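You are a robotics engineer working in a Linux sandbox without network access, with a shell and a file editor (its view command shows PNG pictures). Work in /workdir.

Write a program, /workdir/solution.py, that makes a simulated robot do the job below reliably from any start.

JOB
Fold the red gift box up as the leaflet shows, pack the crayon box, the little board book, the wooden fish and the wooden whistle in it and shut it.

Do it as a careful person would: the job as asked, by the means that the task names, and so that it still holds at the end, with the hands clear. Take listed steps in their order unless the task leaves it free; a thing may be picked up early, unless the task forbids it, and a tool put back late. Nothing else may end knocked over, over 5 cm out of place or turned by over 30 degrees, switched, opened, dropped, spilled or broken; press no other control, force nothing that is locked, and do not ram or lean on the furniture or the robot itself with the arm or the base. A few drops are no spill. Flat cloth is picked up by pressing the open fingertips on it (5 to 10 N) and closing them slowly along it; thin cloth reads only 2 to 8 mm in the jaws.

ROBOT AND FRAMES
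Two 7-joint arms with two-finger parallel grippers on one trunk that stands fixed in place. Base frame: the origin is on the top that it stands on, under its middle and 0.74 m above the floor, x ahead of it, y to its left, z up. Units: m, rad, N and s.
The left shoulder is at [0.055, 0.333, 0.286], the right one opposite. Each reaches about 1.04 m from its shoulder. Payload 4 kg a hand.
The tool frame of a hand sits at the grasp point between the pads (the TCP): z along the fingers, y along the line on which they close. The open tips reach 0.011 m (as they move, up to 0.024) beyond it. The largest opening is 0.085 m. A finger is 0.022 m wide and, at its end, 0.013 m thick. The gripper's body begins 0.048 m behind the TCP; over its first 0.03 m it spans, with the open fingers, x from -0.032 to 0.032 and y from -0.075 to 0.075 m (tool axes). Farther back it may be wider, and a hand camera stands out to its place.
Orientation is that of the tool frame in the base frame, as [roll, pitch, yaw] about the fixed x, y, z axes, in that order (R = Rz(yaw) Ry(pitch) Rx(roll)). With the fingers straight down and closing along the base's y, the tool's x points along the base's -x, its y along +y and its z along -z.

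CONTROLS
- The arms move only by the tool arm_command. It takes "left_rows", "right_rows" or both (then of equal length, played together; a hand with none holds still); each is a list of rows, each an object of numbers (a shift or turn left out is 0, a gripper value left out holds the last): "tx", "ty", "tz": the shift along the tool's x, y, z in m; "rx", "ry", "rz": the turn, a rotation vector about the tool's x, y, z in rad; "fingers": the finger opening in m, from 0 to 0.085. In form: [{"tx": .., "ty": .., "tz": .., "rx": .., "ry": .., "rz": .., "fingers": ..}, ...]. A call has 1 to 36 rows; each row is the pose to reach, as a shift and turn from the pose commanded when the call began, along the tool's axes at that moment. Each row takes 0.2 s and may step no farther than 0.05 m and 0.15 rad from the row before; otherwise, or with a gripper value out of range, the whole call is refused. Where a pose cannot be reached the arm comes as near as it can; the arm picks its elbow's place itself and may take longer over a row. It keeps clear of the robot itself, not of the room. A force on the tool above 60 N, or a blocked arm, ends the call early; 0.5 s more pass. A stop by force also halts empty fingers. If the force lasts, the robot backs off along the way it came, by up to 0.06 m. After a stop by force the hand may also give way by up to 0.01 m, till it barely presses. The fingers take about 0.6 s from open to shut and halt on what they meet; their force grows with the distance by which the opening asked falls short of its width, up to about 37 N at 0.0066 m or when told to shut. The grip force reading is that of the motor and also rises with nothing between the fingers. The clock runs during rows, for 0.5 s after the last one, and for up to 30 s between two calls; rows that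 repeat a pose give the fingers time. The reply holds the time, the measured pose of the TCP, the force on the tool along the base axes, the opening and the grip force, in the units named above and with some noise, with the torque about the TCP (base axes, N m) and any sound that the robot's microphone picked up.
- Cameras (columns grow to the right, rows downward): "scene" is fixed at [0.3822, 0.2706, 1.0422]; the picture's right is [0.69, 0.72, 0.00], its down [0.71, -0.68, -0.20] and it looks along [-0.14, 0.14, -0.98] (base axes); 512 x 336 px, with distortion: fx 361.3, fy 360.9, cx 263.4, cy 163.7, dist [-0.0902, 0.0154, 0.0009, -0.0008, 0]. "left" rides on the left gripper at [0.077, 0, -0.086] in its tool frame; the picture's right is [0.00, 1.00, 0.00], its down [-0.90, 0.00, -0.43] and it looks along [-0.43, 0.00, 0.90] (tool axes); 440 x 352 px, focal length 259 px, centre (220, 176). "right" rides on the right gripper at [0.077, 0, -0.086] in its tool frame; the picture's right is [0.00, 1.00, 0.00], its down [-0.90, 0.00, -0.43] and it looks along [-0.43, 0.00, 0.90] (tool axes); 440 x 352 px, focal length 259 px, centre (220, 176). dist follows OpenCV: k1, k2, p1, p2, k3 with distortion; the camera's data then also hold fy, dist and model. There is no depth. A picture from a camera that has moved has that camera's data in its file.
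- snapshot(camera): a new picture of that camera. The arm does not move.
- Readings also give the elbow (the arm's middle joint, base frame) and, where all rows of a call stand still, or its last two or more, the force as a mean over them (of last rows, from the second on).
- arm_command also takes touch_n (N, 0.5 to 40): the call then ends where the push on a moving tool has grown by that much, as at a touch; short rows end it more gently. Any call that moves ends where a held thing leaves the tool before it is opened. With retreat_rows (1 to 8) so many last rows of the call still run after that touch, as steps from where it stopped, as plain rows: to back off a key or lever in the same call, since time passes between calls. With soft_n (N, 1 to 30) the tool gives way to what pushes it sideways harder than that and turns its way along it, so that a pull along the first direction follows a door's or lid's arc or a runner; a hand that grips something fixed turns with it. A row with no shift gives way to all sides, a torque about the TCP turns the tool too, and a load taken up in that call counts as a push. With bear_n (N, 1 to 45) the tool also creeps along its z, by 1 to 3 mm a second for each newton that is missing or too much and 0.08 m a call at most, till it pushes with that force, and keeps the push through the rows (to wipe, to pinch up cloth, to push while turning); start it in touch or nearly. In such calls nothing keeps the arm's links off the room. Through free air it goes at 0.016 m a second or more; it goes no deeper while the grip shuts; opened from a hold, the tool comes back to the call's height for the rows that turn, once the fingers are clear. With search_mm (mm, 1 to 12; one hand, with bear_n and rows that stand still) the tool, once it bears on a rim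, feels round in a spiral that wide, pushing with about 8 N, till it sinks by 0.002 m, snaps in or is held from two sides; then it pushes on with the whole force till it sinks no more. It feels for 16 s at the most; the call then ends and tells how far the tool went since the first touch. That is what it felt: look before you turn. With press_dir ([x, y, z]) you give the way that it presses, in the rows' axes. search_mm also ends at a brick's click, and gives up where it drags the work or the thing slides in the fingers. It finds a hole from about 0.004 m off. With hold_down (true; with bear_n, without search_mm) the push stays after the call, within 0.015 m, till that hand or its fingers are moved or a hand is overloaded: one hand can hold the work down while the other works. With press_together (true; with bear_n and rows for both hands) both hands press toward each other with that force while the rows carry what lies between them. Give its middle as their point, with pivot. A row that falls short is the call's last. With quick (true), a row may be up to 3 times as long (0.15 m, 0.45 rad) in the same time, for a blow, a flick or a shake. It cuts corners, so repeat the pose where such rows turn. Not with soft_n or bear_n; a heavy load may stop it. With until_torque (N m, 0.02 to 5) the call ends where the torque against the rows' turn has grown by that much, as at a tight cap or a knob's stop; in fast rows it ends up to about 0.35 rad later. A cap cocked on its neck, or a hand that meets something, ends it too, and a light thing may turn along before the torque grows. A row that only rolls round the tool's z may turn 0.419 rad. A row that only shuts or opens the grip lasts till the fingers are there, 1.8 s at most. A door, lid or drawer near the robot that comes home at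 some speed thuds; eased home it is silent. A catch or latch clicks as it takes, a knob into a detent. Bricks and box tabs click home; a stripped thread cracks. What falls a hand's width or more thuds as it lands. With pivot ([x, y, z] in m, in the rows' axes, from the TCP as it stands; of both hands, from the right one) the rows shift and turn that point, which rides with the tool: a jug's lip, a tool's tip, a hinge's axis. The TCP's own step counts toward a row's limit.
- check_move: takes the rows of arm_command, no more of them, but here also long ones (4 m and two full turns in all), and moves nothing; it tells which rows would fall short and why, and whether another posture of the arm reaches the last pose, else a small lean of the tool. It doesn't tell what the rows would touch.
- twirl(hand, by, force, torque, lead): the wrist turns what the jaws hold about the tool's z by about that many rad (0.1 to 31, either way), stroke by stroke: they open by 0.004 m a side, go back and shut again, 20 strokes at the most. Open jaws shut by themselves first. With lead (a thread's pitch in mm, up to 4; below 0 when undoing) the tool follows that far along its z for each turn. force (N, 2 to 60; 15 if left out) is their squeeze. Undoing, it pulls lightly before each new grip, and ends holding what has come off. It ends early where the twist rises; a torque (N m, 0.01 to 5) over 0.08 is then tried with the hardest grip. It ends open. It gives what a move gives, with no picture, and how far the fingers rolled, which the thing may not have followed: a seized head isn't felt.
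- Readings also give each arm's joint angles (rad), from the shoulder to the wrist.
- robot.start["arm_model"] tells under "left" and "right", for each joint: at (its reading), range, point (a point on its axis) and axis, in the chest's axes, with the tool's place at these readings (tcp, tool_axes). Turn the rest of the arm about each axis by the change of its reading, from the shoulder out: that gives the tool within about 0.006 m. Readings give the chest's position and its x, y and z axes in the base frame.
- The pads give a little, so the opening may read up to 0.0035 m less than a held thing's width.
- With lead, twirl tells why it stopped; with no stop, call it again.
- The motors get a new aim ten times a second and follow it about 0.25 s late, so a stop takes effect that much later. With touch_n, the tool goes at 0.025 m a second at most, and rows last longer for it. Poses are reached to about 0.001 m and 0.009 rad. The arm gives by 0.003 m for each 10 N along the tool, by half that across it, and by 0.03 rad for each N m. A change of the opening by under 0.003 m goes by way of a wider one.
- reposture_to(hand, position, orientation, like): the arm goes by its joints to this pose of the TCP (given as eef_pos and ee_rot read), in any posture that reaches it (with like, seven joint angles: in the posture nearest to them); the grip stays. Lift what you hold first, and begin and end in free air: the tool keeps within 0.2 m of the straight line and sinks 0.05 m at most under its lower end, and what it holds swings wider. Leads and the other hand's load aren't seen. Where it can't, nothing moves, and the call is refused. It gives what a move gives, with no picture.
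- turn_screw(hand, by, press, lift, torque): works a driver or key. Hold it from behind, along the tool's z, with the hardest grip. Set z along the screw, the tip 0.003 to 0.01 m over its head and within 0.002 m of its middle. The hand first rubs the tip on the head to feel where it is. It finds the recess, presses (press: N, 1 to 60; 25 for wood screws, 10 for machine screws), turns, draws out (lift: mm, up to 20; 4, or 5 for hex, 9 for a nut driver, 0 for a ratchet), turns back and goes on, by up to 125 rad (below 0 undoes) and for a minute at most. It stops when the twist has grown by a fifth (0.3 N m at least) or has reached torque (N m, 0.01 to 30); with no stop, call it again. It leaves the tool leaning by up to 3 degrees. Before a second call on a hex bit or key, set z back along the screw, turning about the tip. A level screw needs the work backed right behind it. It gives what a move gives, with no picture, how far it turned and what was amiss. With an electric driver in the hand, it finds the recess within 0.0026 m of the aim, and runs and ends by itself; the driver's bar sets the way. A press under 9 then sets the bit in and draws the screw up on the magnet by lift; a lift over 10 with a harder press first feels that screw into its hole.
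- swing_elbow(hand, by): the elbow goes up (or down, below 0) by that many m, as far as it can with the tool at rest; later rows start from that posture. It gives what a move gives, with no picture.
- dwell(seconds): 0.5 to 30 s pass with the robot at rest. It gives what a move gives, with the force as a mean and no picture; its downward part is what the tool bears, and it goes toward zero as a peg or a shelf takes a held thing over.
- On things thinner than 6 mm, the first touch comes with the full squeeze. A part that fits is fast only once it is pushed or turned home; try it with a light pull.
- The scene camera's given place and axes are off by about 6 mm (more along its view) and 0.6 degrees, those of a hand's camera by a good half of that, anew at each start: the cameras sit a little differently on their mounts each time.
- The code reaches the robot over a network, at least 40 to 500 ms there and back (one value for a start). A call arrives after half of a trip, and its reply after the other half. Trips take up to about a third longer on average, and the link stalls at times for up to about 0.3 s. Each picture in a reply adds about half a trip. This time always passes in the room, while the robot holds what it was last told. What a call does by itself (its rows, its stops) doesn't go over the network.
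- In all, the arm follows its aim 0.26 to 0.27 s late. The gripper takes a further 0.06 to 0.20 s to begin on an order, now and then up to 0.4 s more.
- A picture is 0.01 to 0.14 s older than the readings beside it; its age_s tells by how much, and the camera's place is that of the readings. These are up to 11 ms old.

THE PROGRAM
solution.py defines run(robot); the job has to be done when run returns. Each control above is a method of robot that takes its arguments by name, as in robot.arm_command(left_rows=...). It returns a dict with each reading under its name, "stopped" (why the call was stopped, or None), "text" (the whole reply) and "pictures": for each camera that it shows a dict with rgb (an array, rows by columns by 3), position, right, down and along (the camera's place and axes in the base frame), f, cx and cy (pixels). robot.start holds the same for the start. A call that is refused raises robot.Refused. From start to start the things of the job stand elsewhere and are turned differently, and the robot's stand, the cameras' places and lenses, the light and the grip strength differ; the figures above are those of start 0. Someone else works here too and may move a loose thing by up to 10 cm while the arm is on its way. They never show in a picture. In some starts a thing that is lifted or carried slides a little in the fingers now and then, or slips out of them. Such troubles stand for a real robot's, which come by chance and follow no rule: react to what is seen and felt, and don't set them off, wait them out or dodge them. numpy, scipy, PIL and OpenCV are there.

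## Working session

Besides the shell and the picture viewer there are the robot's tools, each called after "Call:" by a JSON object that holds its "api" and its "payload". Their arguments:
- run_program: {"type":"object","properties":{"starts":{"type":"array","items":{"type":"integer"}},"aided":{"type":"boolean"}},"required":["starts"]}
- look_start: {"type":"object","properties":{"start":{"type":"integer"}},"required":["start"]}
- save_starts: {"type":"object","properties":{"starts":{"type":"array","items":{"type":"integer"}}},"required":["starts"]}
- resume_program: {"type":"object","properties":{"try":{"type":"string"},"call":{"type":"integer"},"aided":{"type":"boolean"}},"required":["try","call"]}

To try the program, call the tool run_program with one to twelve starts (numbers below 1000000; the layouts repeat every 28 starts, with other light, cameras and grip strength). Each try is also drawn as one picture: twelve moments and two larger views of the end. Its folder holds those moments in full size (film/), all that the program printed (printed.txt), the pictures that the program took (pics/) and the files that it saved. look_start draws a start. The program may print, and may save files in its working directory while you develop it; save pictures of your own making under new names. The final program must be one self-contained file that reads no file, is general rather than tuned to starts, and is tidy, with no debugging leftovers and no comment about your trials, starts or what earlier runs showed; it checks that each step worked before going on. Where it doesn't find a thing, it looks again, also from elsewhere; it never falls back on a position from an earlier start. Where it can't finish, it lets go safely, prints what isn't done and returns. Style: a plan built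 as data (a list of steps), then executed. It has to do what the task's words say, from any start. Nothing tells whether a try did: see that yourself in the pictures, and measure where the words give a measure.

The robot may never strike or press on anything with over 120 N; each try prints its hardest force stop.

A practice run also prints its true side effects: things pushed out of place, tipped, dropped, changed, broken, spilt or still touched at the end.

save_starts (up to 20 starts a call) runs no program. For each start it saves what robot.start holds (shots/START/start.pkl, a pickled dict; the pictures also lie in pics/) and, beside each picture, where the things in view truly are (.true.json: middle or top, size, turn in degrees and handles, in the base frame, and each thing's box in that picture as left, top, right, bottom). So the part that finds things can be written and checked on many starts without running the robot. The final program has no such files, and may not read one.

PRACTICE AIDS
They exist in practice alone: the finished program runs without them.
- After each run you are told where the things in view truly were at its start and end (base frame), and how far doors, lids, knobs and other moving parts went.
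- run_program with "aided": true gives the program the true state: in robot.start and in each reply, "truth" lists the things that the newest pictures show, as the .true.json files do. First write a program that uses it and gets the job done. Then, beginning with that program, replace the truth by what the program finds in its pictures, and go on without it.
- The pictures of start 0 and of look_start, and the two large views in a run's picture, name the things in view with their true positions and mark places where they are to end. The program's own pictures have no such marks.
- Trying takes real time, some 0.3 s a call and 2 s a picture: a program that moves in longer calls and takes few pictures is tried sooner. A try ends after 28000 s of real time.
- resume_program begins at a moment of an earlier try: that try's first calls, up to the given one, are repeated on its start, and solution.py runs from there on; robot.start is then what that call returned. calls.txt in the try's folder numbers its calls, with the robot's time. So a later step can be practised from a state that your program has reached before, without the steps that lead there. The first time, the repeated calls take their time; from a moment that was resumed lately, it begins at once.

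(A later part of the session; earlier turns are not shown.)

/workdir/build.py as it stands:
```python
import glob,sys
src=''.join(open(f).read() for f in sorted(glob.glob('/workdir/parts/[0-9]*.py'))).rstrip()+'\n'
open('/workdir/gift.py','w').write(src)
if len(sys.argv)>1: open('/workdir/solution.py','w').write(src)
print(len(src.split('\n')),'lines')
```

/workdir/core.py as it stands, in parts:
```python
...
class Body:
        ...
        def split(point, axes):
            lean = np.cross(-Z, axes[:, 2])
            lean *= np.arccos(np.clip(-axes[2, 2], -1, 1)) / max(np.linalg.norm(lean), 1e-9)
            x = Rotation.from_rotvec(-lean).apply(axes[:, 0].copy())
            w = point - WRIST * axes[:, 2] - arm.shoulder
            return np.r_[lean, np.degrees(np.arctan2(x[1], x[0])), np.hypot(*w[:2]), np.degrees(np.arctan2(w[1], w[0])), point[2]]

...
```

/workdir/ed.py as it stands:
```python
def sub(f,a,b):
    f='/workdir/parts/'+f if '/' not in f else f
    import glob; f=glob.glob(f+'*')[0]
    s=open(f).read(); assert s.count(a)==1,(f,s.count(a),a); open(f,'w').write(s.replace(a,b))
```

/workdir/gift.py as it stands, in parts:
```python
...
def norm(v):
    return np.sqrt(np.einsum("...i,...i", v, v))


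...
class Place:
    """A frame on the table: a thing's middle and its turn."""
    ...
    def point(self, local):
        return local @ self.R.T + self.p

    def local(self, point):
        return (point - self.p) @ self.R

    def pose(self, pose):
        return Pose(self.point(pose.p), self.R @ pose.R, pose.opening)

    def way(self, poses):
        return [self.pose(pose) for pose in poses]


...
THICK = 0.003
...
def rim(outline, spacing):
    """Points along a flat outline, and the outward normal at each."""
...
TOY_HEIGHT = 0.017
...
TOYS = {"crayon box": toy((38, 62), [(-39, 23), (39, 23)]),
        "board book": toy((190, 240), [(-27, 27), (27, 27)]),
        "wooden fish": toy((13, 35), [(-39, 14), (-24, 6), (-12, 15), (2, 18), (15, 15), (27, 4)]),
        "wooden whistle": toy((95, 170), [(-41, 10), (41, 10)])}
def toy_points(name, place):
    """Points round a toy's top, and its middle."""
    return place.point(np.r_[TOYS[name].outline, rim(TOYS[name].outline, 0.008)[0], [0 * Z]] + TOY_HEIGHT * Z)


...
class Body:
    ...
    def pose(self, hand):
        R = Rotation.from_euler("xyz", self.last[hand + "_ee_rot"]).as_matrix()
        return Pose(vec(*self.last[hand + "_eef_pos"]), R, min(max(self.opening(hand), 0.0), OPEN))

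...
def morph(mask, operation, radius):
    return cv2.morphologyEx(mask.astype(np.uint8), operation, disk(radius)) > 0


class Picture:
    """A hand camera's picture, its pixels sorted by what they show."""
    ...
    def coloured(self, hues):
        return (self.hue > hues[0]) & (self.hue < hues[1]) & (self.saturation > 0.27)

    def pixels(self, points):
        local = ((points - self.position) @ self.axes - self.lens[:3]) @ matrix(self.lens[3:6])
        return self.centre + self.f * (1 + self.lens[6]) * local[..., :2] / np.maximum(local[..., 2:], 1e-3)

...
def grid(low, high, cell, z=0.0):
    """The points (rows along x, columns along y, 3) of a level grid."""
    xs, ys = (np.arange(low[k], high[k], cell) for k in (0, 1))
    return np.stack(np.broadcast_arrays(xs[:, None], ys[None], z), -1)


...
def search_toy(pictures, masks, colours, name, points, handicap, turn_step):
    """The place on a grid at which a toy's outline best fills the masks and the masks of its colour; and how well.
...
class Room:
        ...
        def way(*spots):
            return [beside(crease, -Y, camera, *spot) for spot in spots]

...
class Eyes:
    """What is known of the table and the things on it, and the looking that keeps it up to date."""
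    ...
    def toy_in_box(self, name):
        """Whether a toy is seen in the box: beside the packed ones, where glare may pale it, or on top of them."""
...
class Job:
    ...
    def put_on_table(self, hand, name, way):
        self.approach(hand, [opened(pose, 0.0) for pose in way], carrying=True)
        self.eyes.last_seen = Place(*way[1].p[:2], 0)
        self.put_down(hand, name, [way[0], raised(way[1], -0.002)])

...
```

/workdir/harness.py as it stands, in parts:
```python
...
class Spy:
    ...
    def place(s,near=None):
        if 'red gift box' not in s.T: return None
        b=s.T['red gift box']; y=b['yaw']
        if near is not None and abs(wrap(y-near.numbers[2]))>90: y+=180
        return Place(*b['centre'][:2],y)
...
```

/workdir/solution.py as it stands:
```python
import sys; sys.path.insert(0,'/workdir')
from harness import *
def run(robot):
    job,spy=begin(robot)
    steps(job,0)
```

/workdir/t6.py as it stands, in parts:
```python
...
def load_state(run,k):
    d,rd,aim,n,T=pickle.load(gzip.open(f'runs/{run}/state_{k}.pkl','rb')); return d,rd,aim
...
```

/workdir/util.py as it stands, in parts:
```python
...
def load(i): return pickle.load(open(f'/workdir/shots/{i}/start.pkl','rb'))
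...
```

View /workdir/v/a.png

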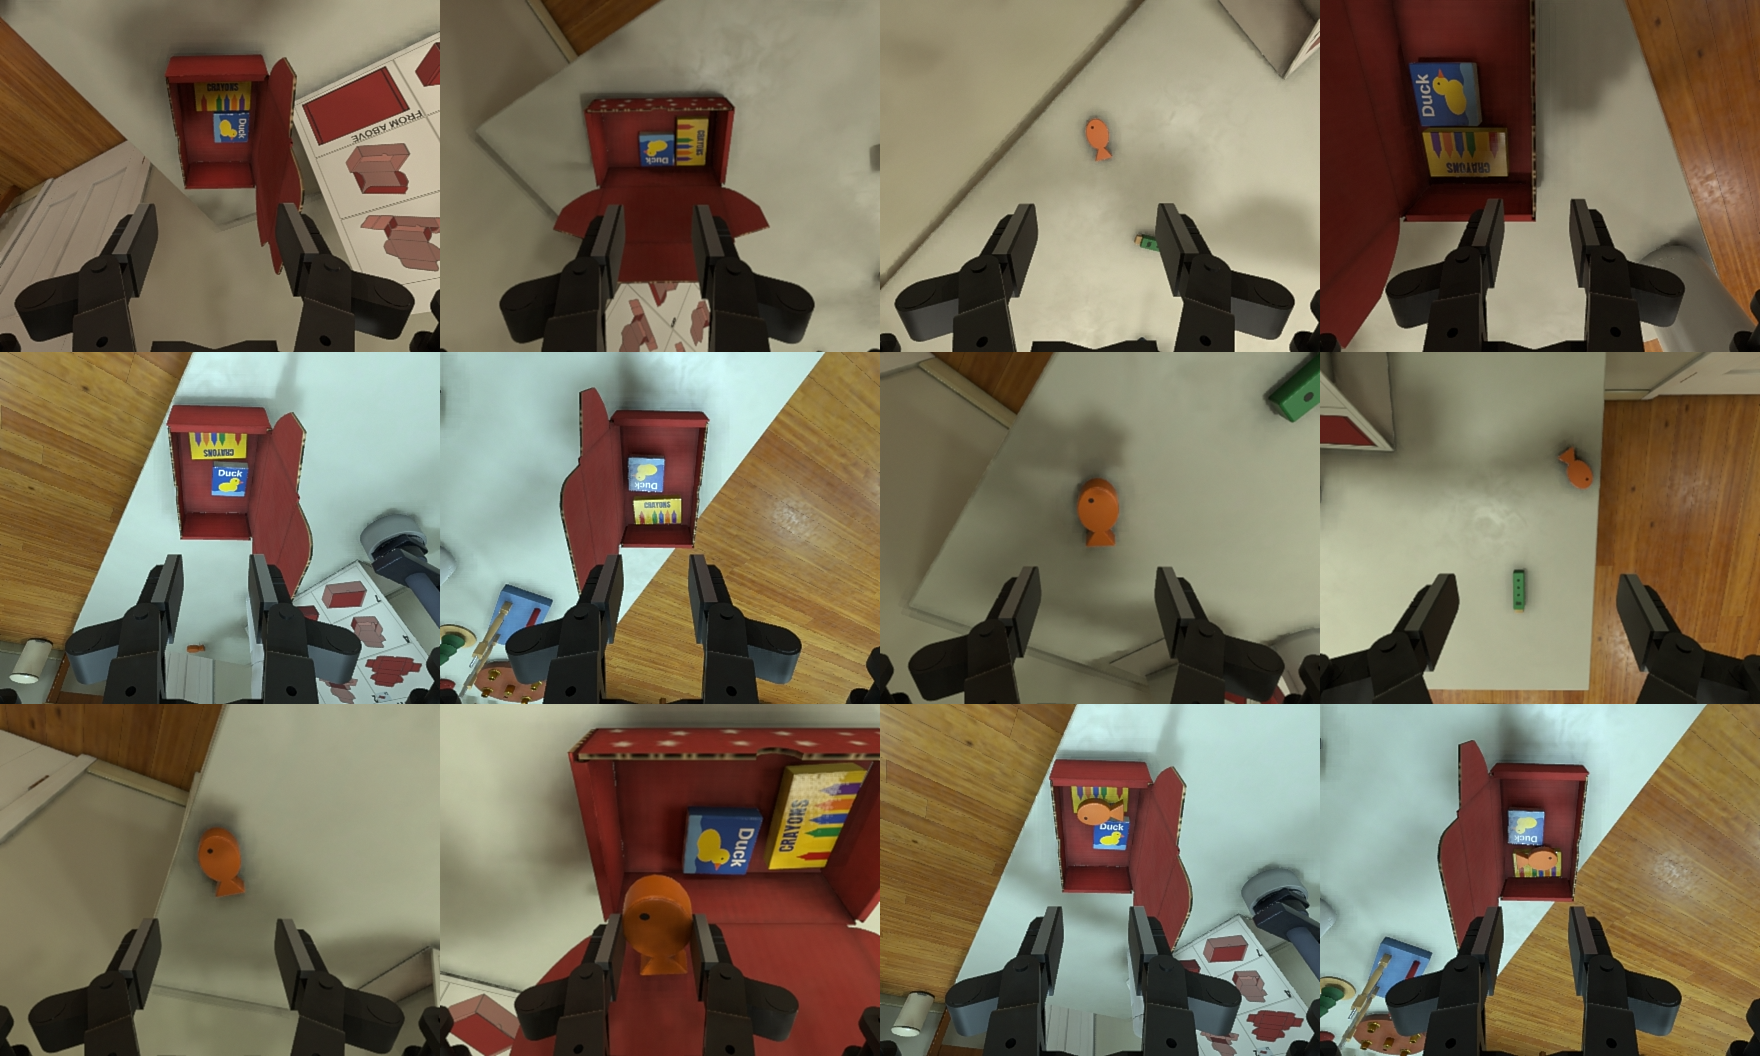

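```bash
cd /workdir && cat > t15.py <<'EOF'
from t6 import *
import glob,re,json,os
from PIL import Image
def pics_of(run):
    f=[n for n in glob.glob(f'runs/{run}/pics/*.json') if not n.split('/')[-1].startswith('000') and 'true' not in n]
    return sorted(f,key=lambda n:int(n.split('/')[-1].split('_')[0]))
def pic(n,lens):
    d=json.load(open(n)); d['rgb']=np.array(Image.open(n[:-5]+'.png').convert('RGB')); d.setdefault('f',d.get('fx'))
    return Picture(d,lens['left' if 'left' in n.split('/')[-1] else 'right'],[],[])
def cases(k):
    for f in sorted(glob.glob(f'runs/0[6-9]*/state_{k}.pkl')):
        run=f.split('/')[1]; log=open(f'runs/{run}/log.txt').read()
        m=re.search(rf'END {k} True.*pics (\d+)',log)
        if not m or 'STEP 0' not in log: continue
        d,rd,aim=load_state(run,k); n=pics_of(run)[int(m.group(1))-1]
        if os.path.exists(n[:-5]+'.png') and 'packed' in d: yield run,d,n
if __name__=='__main__':
  name='wooden fish'
  for k in (8,9):
    for run,d,n in cases(k):
        p=pic(n,d['lens']); box=d['place']; floor=grid(box.p-0.13,box.p+0.13,0.001,THICK)
        inb=(np.abs(box.local(floor)[...,:2])<(0.09,0.055)).all(-1); out=[]
        for hues in ((13,35),(10,30),(8,27)):
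            colour=p.coloured(hues)&~p.red; patch=morph(colour,cv2.MORPH_CLOSE,5); patch2=morph(morph(colour,cv2.MORPH_OPEN,2),cv2.MORPH_CLOSE,3)
            for q in (patch,patch2):
                pl,s=search_toy([p],[q],[q],name,floor+TOY_HEIGHT*Z,1.0*~inb,6); out.append('%.2f'%s)
        print(k,run,n.split('/')[-1],out,np.round(1000*box.local(pl.p)[:2]),flush=True)
EOF
timeout 500 python t15.py
```

```text
8 063_start29 446_left.json ['0.50', '0.07', '0.49', '0.02', '0.48', '0.09'] [-79. -52.]
8 063_start35 414_left.json ['0.47', '0.07', '0.45', '0.03', '0.42', '0.06'] [-84. -55.]
8 063_start40 399_left.json ['0.44', '0.13', '0.38', '0.07', '0.24', '0.04'] [-90. -21.]
8 063_start42 441_left.json ['0.53', '0.07', '0.54', '0.04', '0.37', '0.01'] [-33. -14.]
8 063_start48 439_right.json ['0.52', '0.08', '0.50', '0.10', '0.44', '0.08'] [-89. -52.]
8 063_start55 462_left.json ['0.46', '0.08', '0.42', '0.08', '0.42', '0.09'] [-79. -55.]
8 064_start58 426_right.json ['0.44', '0.13', '0.40', '0.11', '0.38', '0.11'] [-89. -19.]
8 064_start60 403_left.json ['0.43', '0.12', '0.39', '0.07', '0.37', '0.05'] [-88. -55.]
8 064_start62 518_right.json ['0.10', '0.00', '0.08', '0.00', '0.07', '0.00'] [-90.  44.]
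8 064_start64 399_left.json ['0.46', '0.14', '0.31', '0.08', '0.28', '0.10'] [-74. -55.]
8 064_start69 421_left.json ['0.60', '0.12', '0.51', '0.06', '0.43', '0.05'] [-90. -55.]
8 064_start72 429_left.json ['0.45', '0.14', '0.40', '0.08', '0.35', '0.12'] [-74. -53.]
8 064_start74 427_left.json ['0.49', '0.04', '0.47', '0.02', '0.46', '0.02'] [-86. -26.]
8 067_start62 516_right.json ['0.43', '0.12', '0.37', '0.00', '0.33', '0.00'] [90. 55.]
8 067_start73 412_left.json ['0.46', '0.13', '0.38', '0.07', '0.34', '0.06'] [-77. -54.]
8 067_start78 476_right.json ['0.62', '0.31', '0.46', '0.17', '0.39', '0.15'] [-24.   6.]
8 067_start87 480_left.json ['0.58', '0.14', '0.42', '0.07', '0.38', '0.03'] [-84. -48.]
8 079_start49 462_left.json ['0.57', '0.13', '0.38', '0.03', '0.35', '0.03'] [-84. -45.]
8 079_start51 414_left.json ['0.47', '0.13', '0.32', '0.10', '0.27', '0.07'] [-90. -35.]
8 079_start81 454_right.json ['0.56', '0.15', '0.42', '0.12', '0.38', '0.11'] [-18.   7.]
8 079_start90 593_right.json ['0.55', '0.13', '0.49', '0.03', '0.37', '0.00'] [90. 54.]
8 081_start82 816_right.json ['0.52', '0.09', '0.48', '0.01', '0.39', '0.02'] [ 45. -51.]
9 063_start29 486_left.json ['0.74', '0.73', '0.74', '0.73', '0.74', '0.73'] [52.  8.]
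9 063_start35 442_left.json ['0.74', '0.73', '0.74', '0.73', '0.74', '0.73'] [53.  5.]
9 063_start40 470_left.json ['0.83', '0.81', '0.84', '0.83', '0.85', '0.83'] [52. 29.]
9 063_start42 492_left.json ['0.76', '0.74', '0.76', '0.74', '0.76', '0.74'] [53.  5.]
9 063_start48 478_left.json ['0.76', '0.74', '0.76', '0.74', '0.76', '0.74'] [53. 21.]
9 063_start55 496_left.json ['0.77', '0.76', '0.77', '0.76', '0.77', '0.76'] [52. 18.]
9 064_start58 469_left.json ['0.77', '0.71', '0.78', '0.71', '0.78', '0.72'] [51.  5.]
9 064_start60 443_left.json ['0.79', '0.78', '0.85', '0.84', '0.85', '0.84'] [53. 11.]
9 064_start62 566_right.json ['0.66', '0.26', '0.67', '0.26', '0.67', '0.26'] [54. 29.]
9 064_start64 438_left.json ['0.73', '0.71', '0.86', '0.85', '0.87', '0.86'] [53. 27.]
9 064_start69 480_left.json ['0.51', '0.76', '0.57', '0.79', '0.64', '0.79'] [-38.  -1.]
9 064_start72 469_left.json ['0.81', '0.79', '0.85', '0.84', '0.86', '0.85'] [52. 15.]
9 064_start74 462_left.json ['0.75', '0.73', '0.75', '0.73', '0.75', '0.73'] [53.  6.]
9 067_start62 557_right.json ['0.53', '0.22', '0.54', '0.07', '0.41', '0.06'] [76.  7.]
9 067_start73 452_left.json ['0.83', '0.81', '0.84', '0.83', '0.85', '0.83'] [54. 27.]
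9 067_start78 529_right.json ['0.65', '0.59', '0.65', '0.59', '0.65', '0.59'] [53. 25.]
9 067_start87 521_left.json ['0.85', '0.85', '0.87', '0.87', '0.87', '0.87'] [51. 14.]
9 079_start49 509_left.json ['0.86', '0.86', '0.89', '0.89', '0.88', '0.89'] [54. 12.]
9 079_start51 471_left.json ['0.54', '0.69', '0.54', '0.82', '0.55', '0.87'] [-39.  -4.]
9 079_start81 491_right.json ['0.77', '0.72', '0.78', '0.75', '0.78', '0.75'] [53. 13.]
9 079_start90 633_right.json ['0.57', '0.30', '0.82', '0.79', '0.86', '0.85'] [55. 25.]
9 081_start82 858_left.json ['0.47', '0.13', '0.40', '0.12', '0.22', '0.10'] [-61.  18.]
```

```bash
cd /workdir && python - <<'EOF'
from ed import sub
sub('9a','patch = morph(colour, cv2.MORPH_CLOSE, 5)','patch = morph(morph(colour, cv2.MORPH_OPEN, 2), cv2.MORPH_CLOSE, 5)')
sub('7','''    return [shifts[best]] * int(room[best] > 0.001) + [on_top] if packed else [-0.006 * Z]''','''    return [shifts[best]] * int(room[best] > 0.001) + [on_top] * bool(packed)''')
sub('9a','''        self.eyes.last_seen = Place(*way[1].p[:2], 0)
''','')
sub('9a','''                self.put_on_table(hand, name, [above, pose])
            raise
''','''                self.put_on_table(hand, name, [above, pose])
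            raise
        finally:
            self.eyes.last_seen = Place(*self.body.pose(hand).p[:2], 0)
''')
sub('9a','''        if again and name not in self.eyes.toys and self.eyes.toy_in_box(name):
            return
''','''        lost_at_box = again and name not in self.eyes.toys and norm(self.eyes.last_seen.p - self.eyes.place.p) < 0.22
        if lost_at_box and self.eyes.toy_in_box(name):
            return
''')
sub('9b','ATTEMPTS = 4','ATTEMPTS = 6')
EOF
python build.py; cat > t16.py <<'EOF'
from t15 import *
import gift as G
for k,name,absent in ((7,'board book',1),(8,'wooden fish',1),(9,'wooden whistle',1),(7,'crayon box',0),(8,'board book',0),(9,'wooden fish',0),(10,'wooden whistle',0)):
    res=[]
    for run,d,n in cases(k):
        e=Eyes.__new__(Eyes); e.__dict__.update(d); e.packed={a:b for a,b in d['packed'].items() if a!=name}; e.look=lambda: None
        p=pic(n,d['lens']); S=[]; st=search_toy
        def spy(*a):
            r=st(*a[:-1],6); S.append(r[1])
            if len(S)==2: raise StopIteration
            return r[0],0
        G.search_toy=spy; e.photograph_at=lambda *a: p
        try: e.toy_in_box(name)
        except StopIteration: pass
        res.append('%.2f/%.2f'%tuple(S))
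    print(name,'ABSENT' if absent else 'present',' '.join(res),flush=True)
EOF
timeout 550 python t16.py
```

```text
1959 lines
board book ABSENT 0.01/0.00 0.01/0.00 0.01/0.00 0.00/0.00 0.00/0.00 0.05/0.00 0.01/0.00 0.03/0.00 0.12/0.00 0.00/0.00 0.12/0.00 0.02/0.00 0.05/0.00 0.01/0.00 0.06/0.00 0.08/0.00 0.06/0.00 0.00/0.00 0.12/0.00 0.15/0.00 0.08/0.00 0.00/0.00 0.06/0.00 0.10/0.00
wooden fish ABSENT 0.36/0.08 0.37/0.07 0.40/0.14 0.32/0.07 0.32/0.08 0.34/0.08 0.41/0.13 0.42/0.12 0.44/0.00 0.44/0.15 0.42/0.13 0.39/0.14 0.39/0.06 0.46/0.15 0.41/0.15 0.43/0.39 0.41/0.14 0.41/0.13 0.42/0.13 0.45/0.16 0.46/0.16 0.37/0.09
wooden whistle ABSENT 0.46/0.00 0.46/0.00 0.40/0.00 0.45/0.00 0.33/0.00 0.38/0.00 0.45/0.00 0.36/0.00 0.53/0.00 0.35/0.00 0.53/0.00 0.41/0.00 0.47/0.00 0.42/0.00 0.49/0.00 0.50/0.00 0.34/0.00 0.36/0.00 0.35/0.00 0.47/0.00 0.40/0.00 0.52/0.00
crayon box present 0.61/0.48 0.56/0.46 0.69/0.42 0.63/0.46 0.69/0.44 0.79/0.23 0.64/0.45 0.57/0.05 0.58/0.44 0.63/0.08 0.53/0.46 0.57/0.02 0.58/0.45 0.61/0.45 0.53/0.55 0.58/0.44 0.62/0.38 0.53/0.13 0.51/0.51 0.49/0.44 0.59/0.45 0.78/0.02 0.53/0.45 0.52/0.57
board book present 0.71/0.49 0.72/0.49 0.83/0.55 0.62/0.49 0.55/0.48 0.62/0.36 0.77/0.44 0.85/0.44 0.88/0.44 0.74/0.41 0.58/0.24 0.77/0.40 0.75/0.51 0.70/0.40 0.84/0.55 0.59/0.33 0.79/0.43 0.67/0.43 0.83/0.41 0.86/0.37 0.87/0.23 0.62/0.41
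wooden fish present 0.76/0.81 0.75/0.82 0.81/0.85 0.72/0.82 0.75/0.82 0.78/0.84 0.73/0.82 0.77/0.80 0.45/0.85 0.83/0.73 0.44/0.73 0.78/0.82 0.75/0.82 0.68/0.24 0.88/0.85 0.67/0.86 0.75/0.83 0.86/0.87 0.44/0.63 0.80/0.84 0.43/0.38 0.49/0.13
wooden whistle present 0.83/0.50 0.74/0.45 0.82/0.00 0.70/0.54 0.75/0.39 0.73/0.39 0.58/0.54 0.76/0.00 0.71/0.20 0.54/0.52 0.71/0.00 0.81/0.58 0.70/0.00 0.76/0.00 0.71/0.25 0.69/0.00 0.68/0.00 0.74/0.00 0.78/0.38 0.68/0.00 0.75/0.57
```

```bash
cd /workdir && cat > t17.py <<'EOF'
from t15 import *
import gift as G
ims=[]
for k,name,lo,hi in ((9,'wooden whistle',0.47,1),(8,'wooden fish',0.45,1),(9,'wooden fish',0,0.5),(7,'crayon box',0,0.52)):
    for run,d,n in cases(k):
        e=Eyes.__new__(Eyes); e.__dict__.update(d); e.packed={a:b for a,b in d['packed'].items() if a!=name}; e.look=lambda: None
        p=pic(n,d['lens']); S=[]; st=search_toy
        def spy(*a):
            S.append(st(*a[:-1],6)); raise StopIteration
        G.search_toy=spy; e.photograph_at=lambda *a: p
        try: e.toy_in_box(name)
        except StopIteration: pass
        if lo<S[0][1]<hi:
            im=cv2.imread(n[:-5]+'.png')
            for q in p.pixels(toy_points(name,S[0][0])+THICK*Z): cv2.circle(im,tuple(np.int32(q)),1,(255,255,0),-1)
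            c=np.int32(p.pixels(d['place'].p)); im=cv2.copyMakeBorder(im,110,110,110,110,0)[c[1]:c[1]+220,c[0]:c[0]+220]
            im=cv2.resize(im,(330,330)); cv2.putText(im,f'{k} {name[-7:]} {S[0][1]:.2f}',(5,20),0,0.6,(255,0,0),2); ims.append(im)
while len(ims)%5: ims.append(ims[0]*0)
cv2.imwrite('v/a.png',np.vstack([np.hstack(ims[i:i+5]) for i in range(0,len(ims),5)]))
EOF
timeout 550 python t17.py
```

```text
(no output)
```

View /workdir/v/a.png

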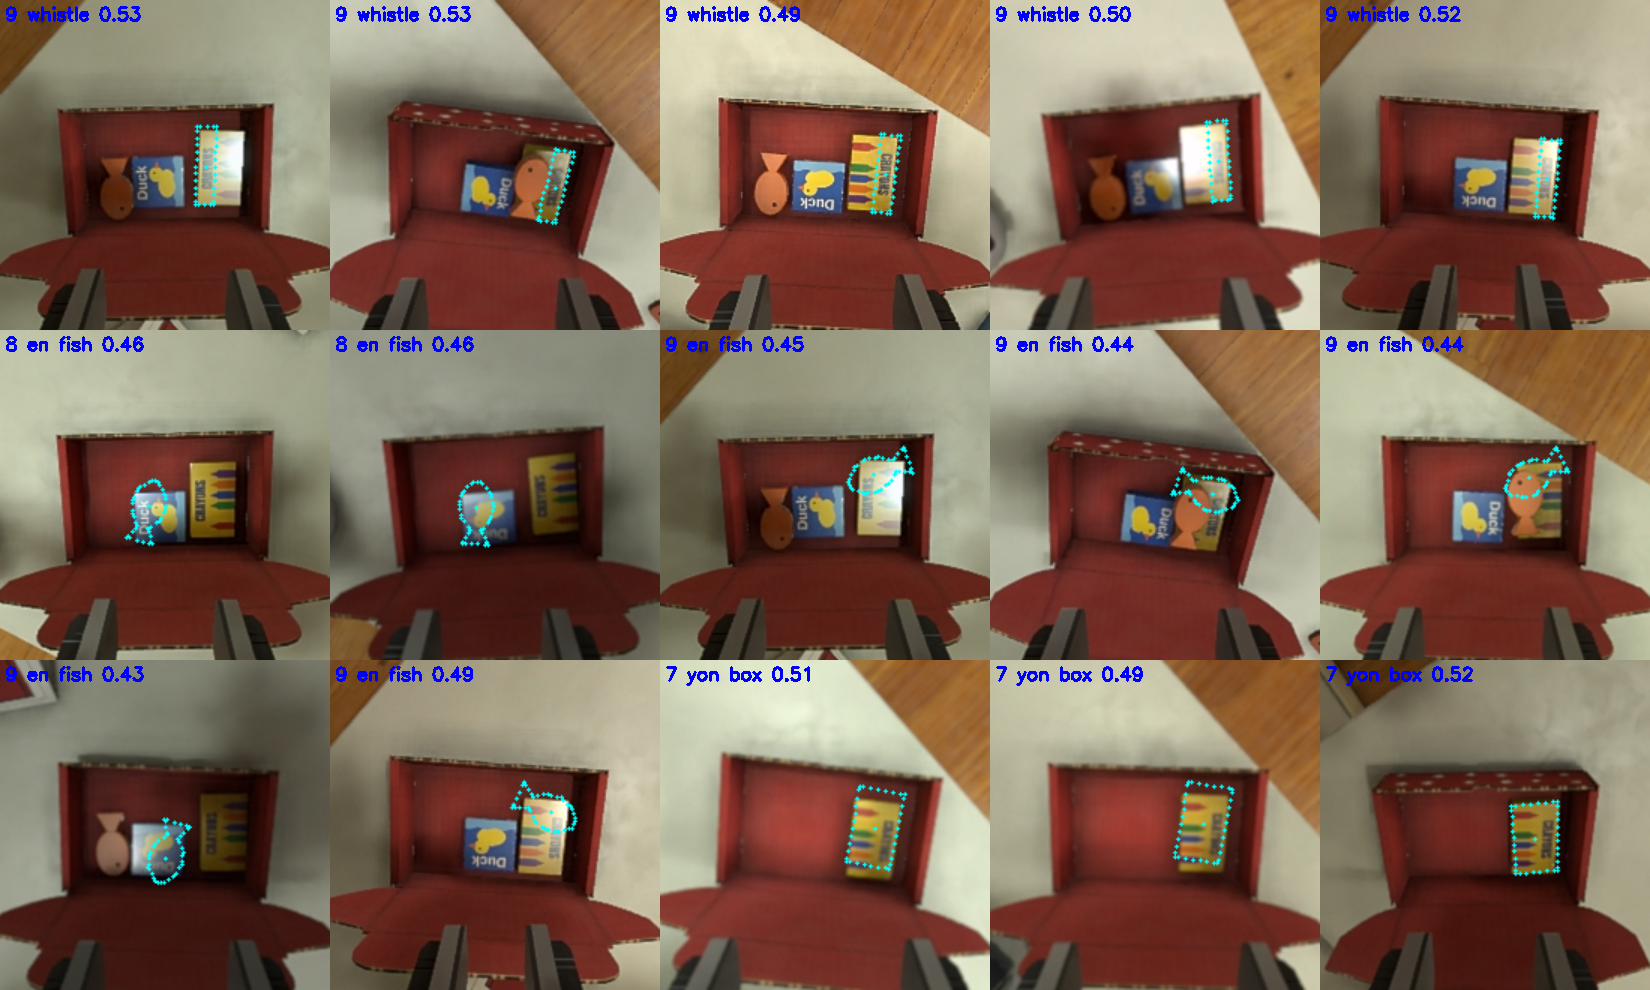

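```bash
cd /workdir && python - <<'EOF'
from ed import sub
sub('2','''    """Points round a toy's top, and its middle."""
    return place.point(np.r_[TOYS[name].outline, rim(TOYS[name].outline, 0.008)[0], [0 * Z]] + TOY_HEIGHT * Z)''',
'''    """Points all over a toy's top."""
    edge = np.r_[TOYS[name].outline, rim(TOYS[name].outline, 0.008)[0]]
    return place.point(np.r_[edge, 0.7 * edge, 0.35 * edge[::2], [0 * Z]] + TOY_HEIGHT * Z)''')
EOF
python build.py; timeout 550 python t16.py
```

```text
1960 lines
board book ABSENT 0.01/0.00 0.01/0.00 0.01/0.00 0.00/0.00 0.00/0.00 0.05/0.00 0.01/0.00 0.03/0.00 0.12/0.00 0.00/0.00 0.12/0.00 0.02/0.00 0.05/0.00 0.01/0.00 0.06/0.00 0.08/0.00 0.06/0.00 0.00/0.00 0.12/0.00 0.15/0.00 0.08/0.00 0.00/0.00 0.06/0.00 0.10/0.00
wooden fish ABSENT 0.05/0.08 0.04/0.07 0.04/0.14 0.04/0.07 0.04/0.08 0.06/0.08 0.10/0.13 0.10/0.12 0.24/0.00 0.09/0.15 0.04/0.13 0.10/0.14 0.04/0.06 0.04/0.15 0.08/0.15 0.03/0.39 0.15/0.14 0.11/0.13 0.13/0.13 0.06/0.16 0.09/0.16 0.07/0.09
wooden whistle ABSENT 0.24/0.00 0.21/0.00 0.23/0.00 0.20/0.00 0.14/0.00 0.18/0.00 0.20/0.00 0.26/0.00 0.46/0.00 0.19/0.00 0.14/0.00 0.21/0.00 0.21/0.00 0.15/0.00 0.19/0.00 0.25/0.00 0.23/0.00 0.18/0.00 0.20/0.00 0.30/0.00 0.31/0.00 0.21/0.00
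crayon box present 0.61/0.48 0.56/0.46 0.69/0.42 0.63/0.46 0.69/0.44 0.79/0.23 0.64/0.45 0.57/0.05 0.58/0.44 0.63/0.08 0.53/0.46 0.57/0.02 0.58/0.45 0.61/0.45 0.53/0.55 0.58/0.44 0.62/0.38 0.53/0.13 0.51/0.51 0.49/0.44 0.59/0.45 0.78/0.02 0.53/0.45 0.52/0.57
board book present 0.71/0.49 0.72/0.49 0.83/0.55 0.62/0.49 0.55/0.48 0.62/0.36 0.77/0.44 0.85/0.44 0.88/0.44 0.74/0.41 0.58/0.24 0.77/0.40 0.75/0.51 0.70/0.40 0.84/0.55 0.59/0.33 0.79/0.43 0.67/0.43 0.83/0.41 0.86/0.37 0.87/0.23 0.62/0.41
wooden fish present 0.76/0.81 0.75/0.82 0.81/0.85 0.72/0.82 0.75/0.82 0.78/0.84 0.73/0.82 0.77/0.80 0.41/0.85 0.83/0.73 0.07/0.73 0.78/0.82 0.75/0.82 0.68/0.24 0.88/0.85 0.67/0.86 0.75/0.83 0.86/0.87 0.17/0.63 0.80/0.84 0.37/0.38 0.09/0.13
wooden whistle present 0.83/0.50 0.74/0.45 0.82/0.00 0.70/0.54 0.75/0.39 0.73/0.39 0.58/0.54 0.76/0.00 0.71/0.20 0.54/0.52 0.71/0.00 0.81/0.58 0.70/0.00 0.76/0.00 0.71/0.25 0.69/0.00 0.68/0.00 0.74/0.00 0.78/0.38 0.68/0.00 0.75/0.57
```

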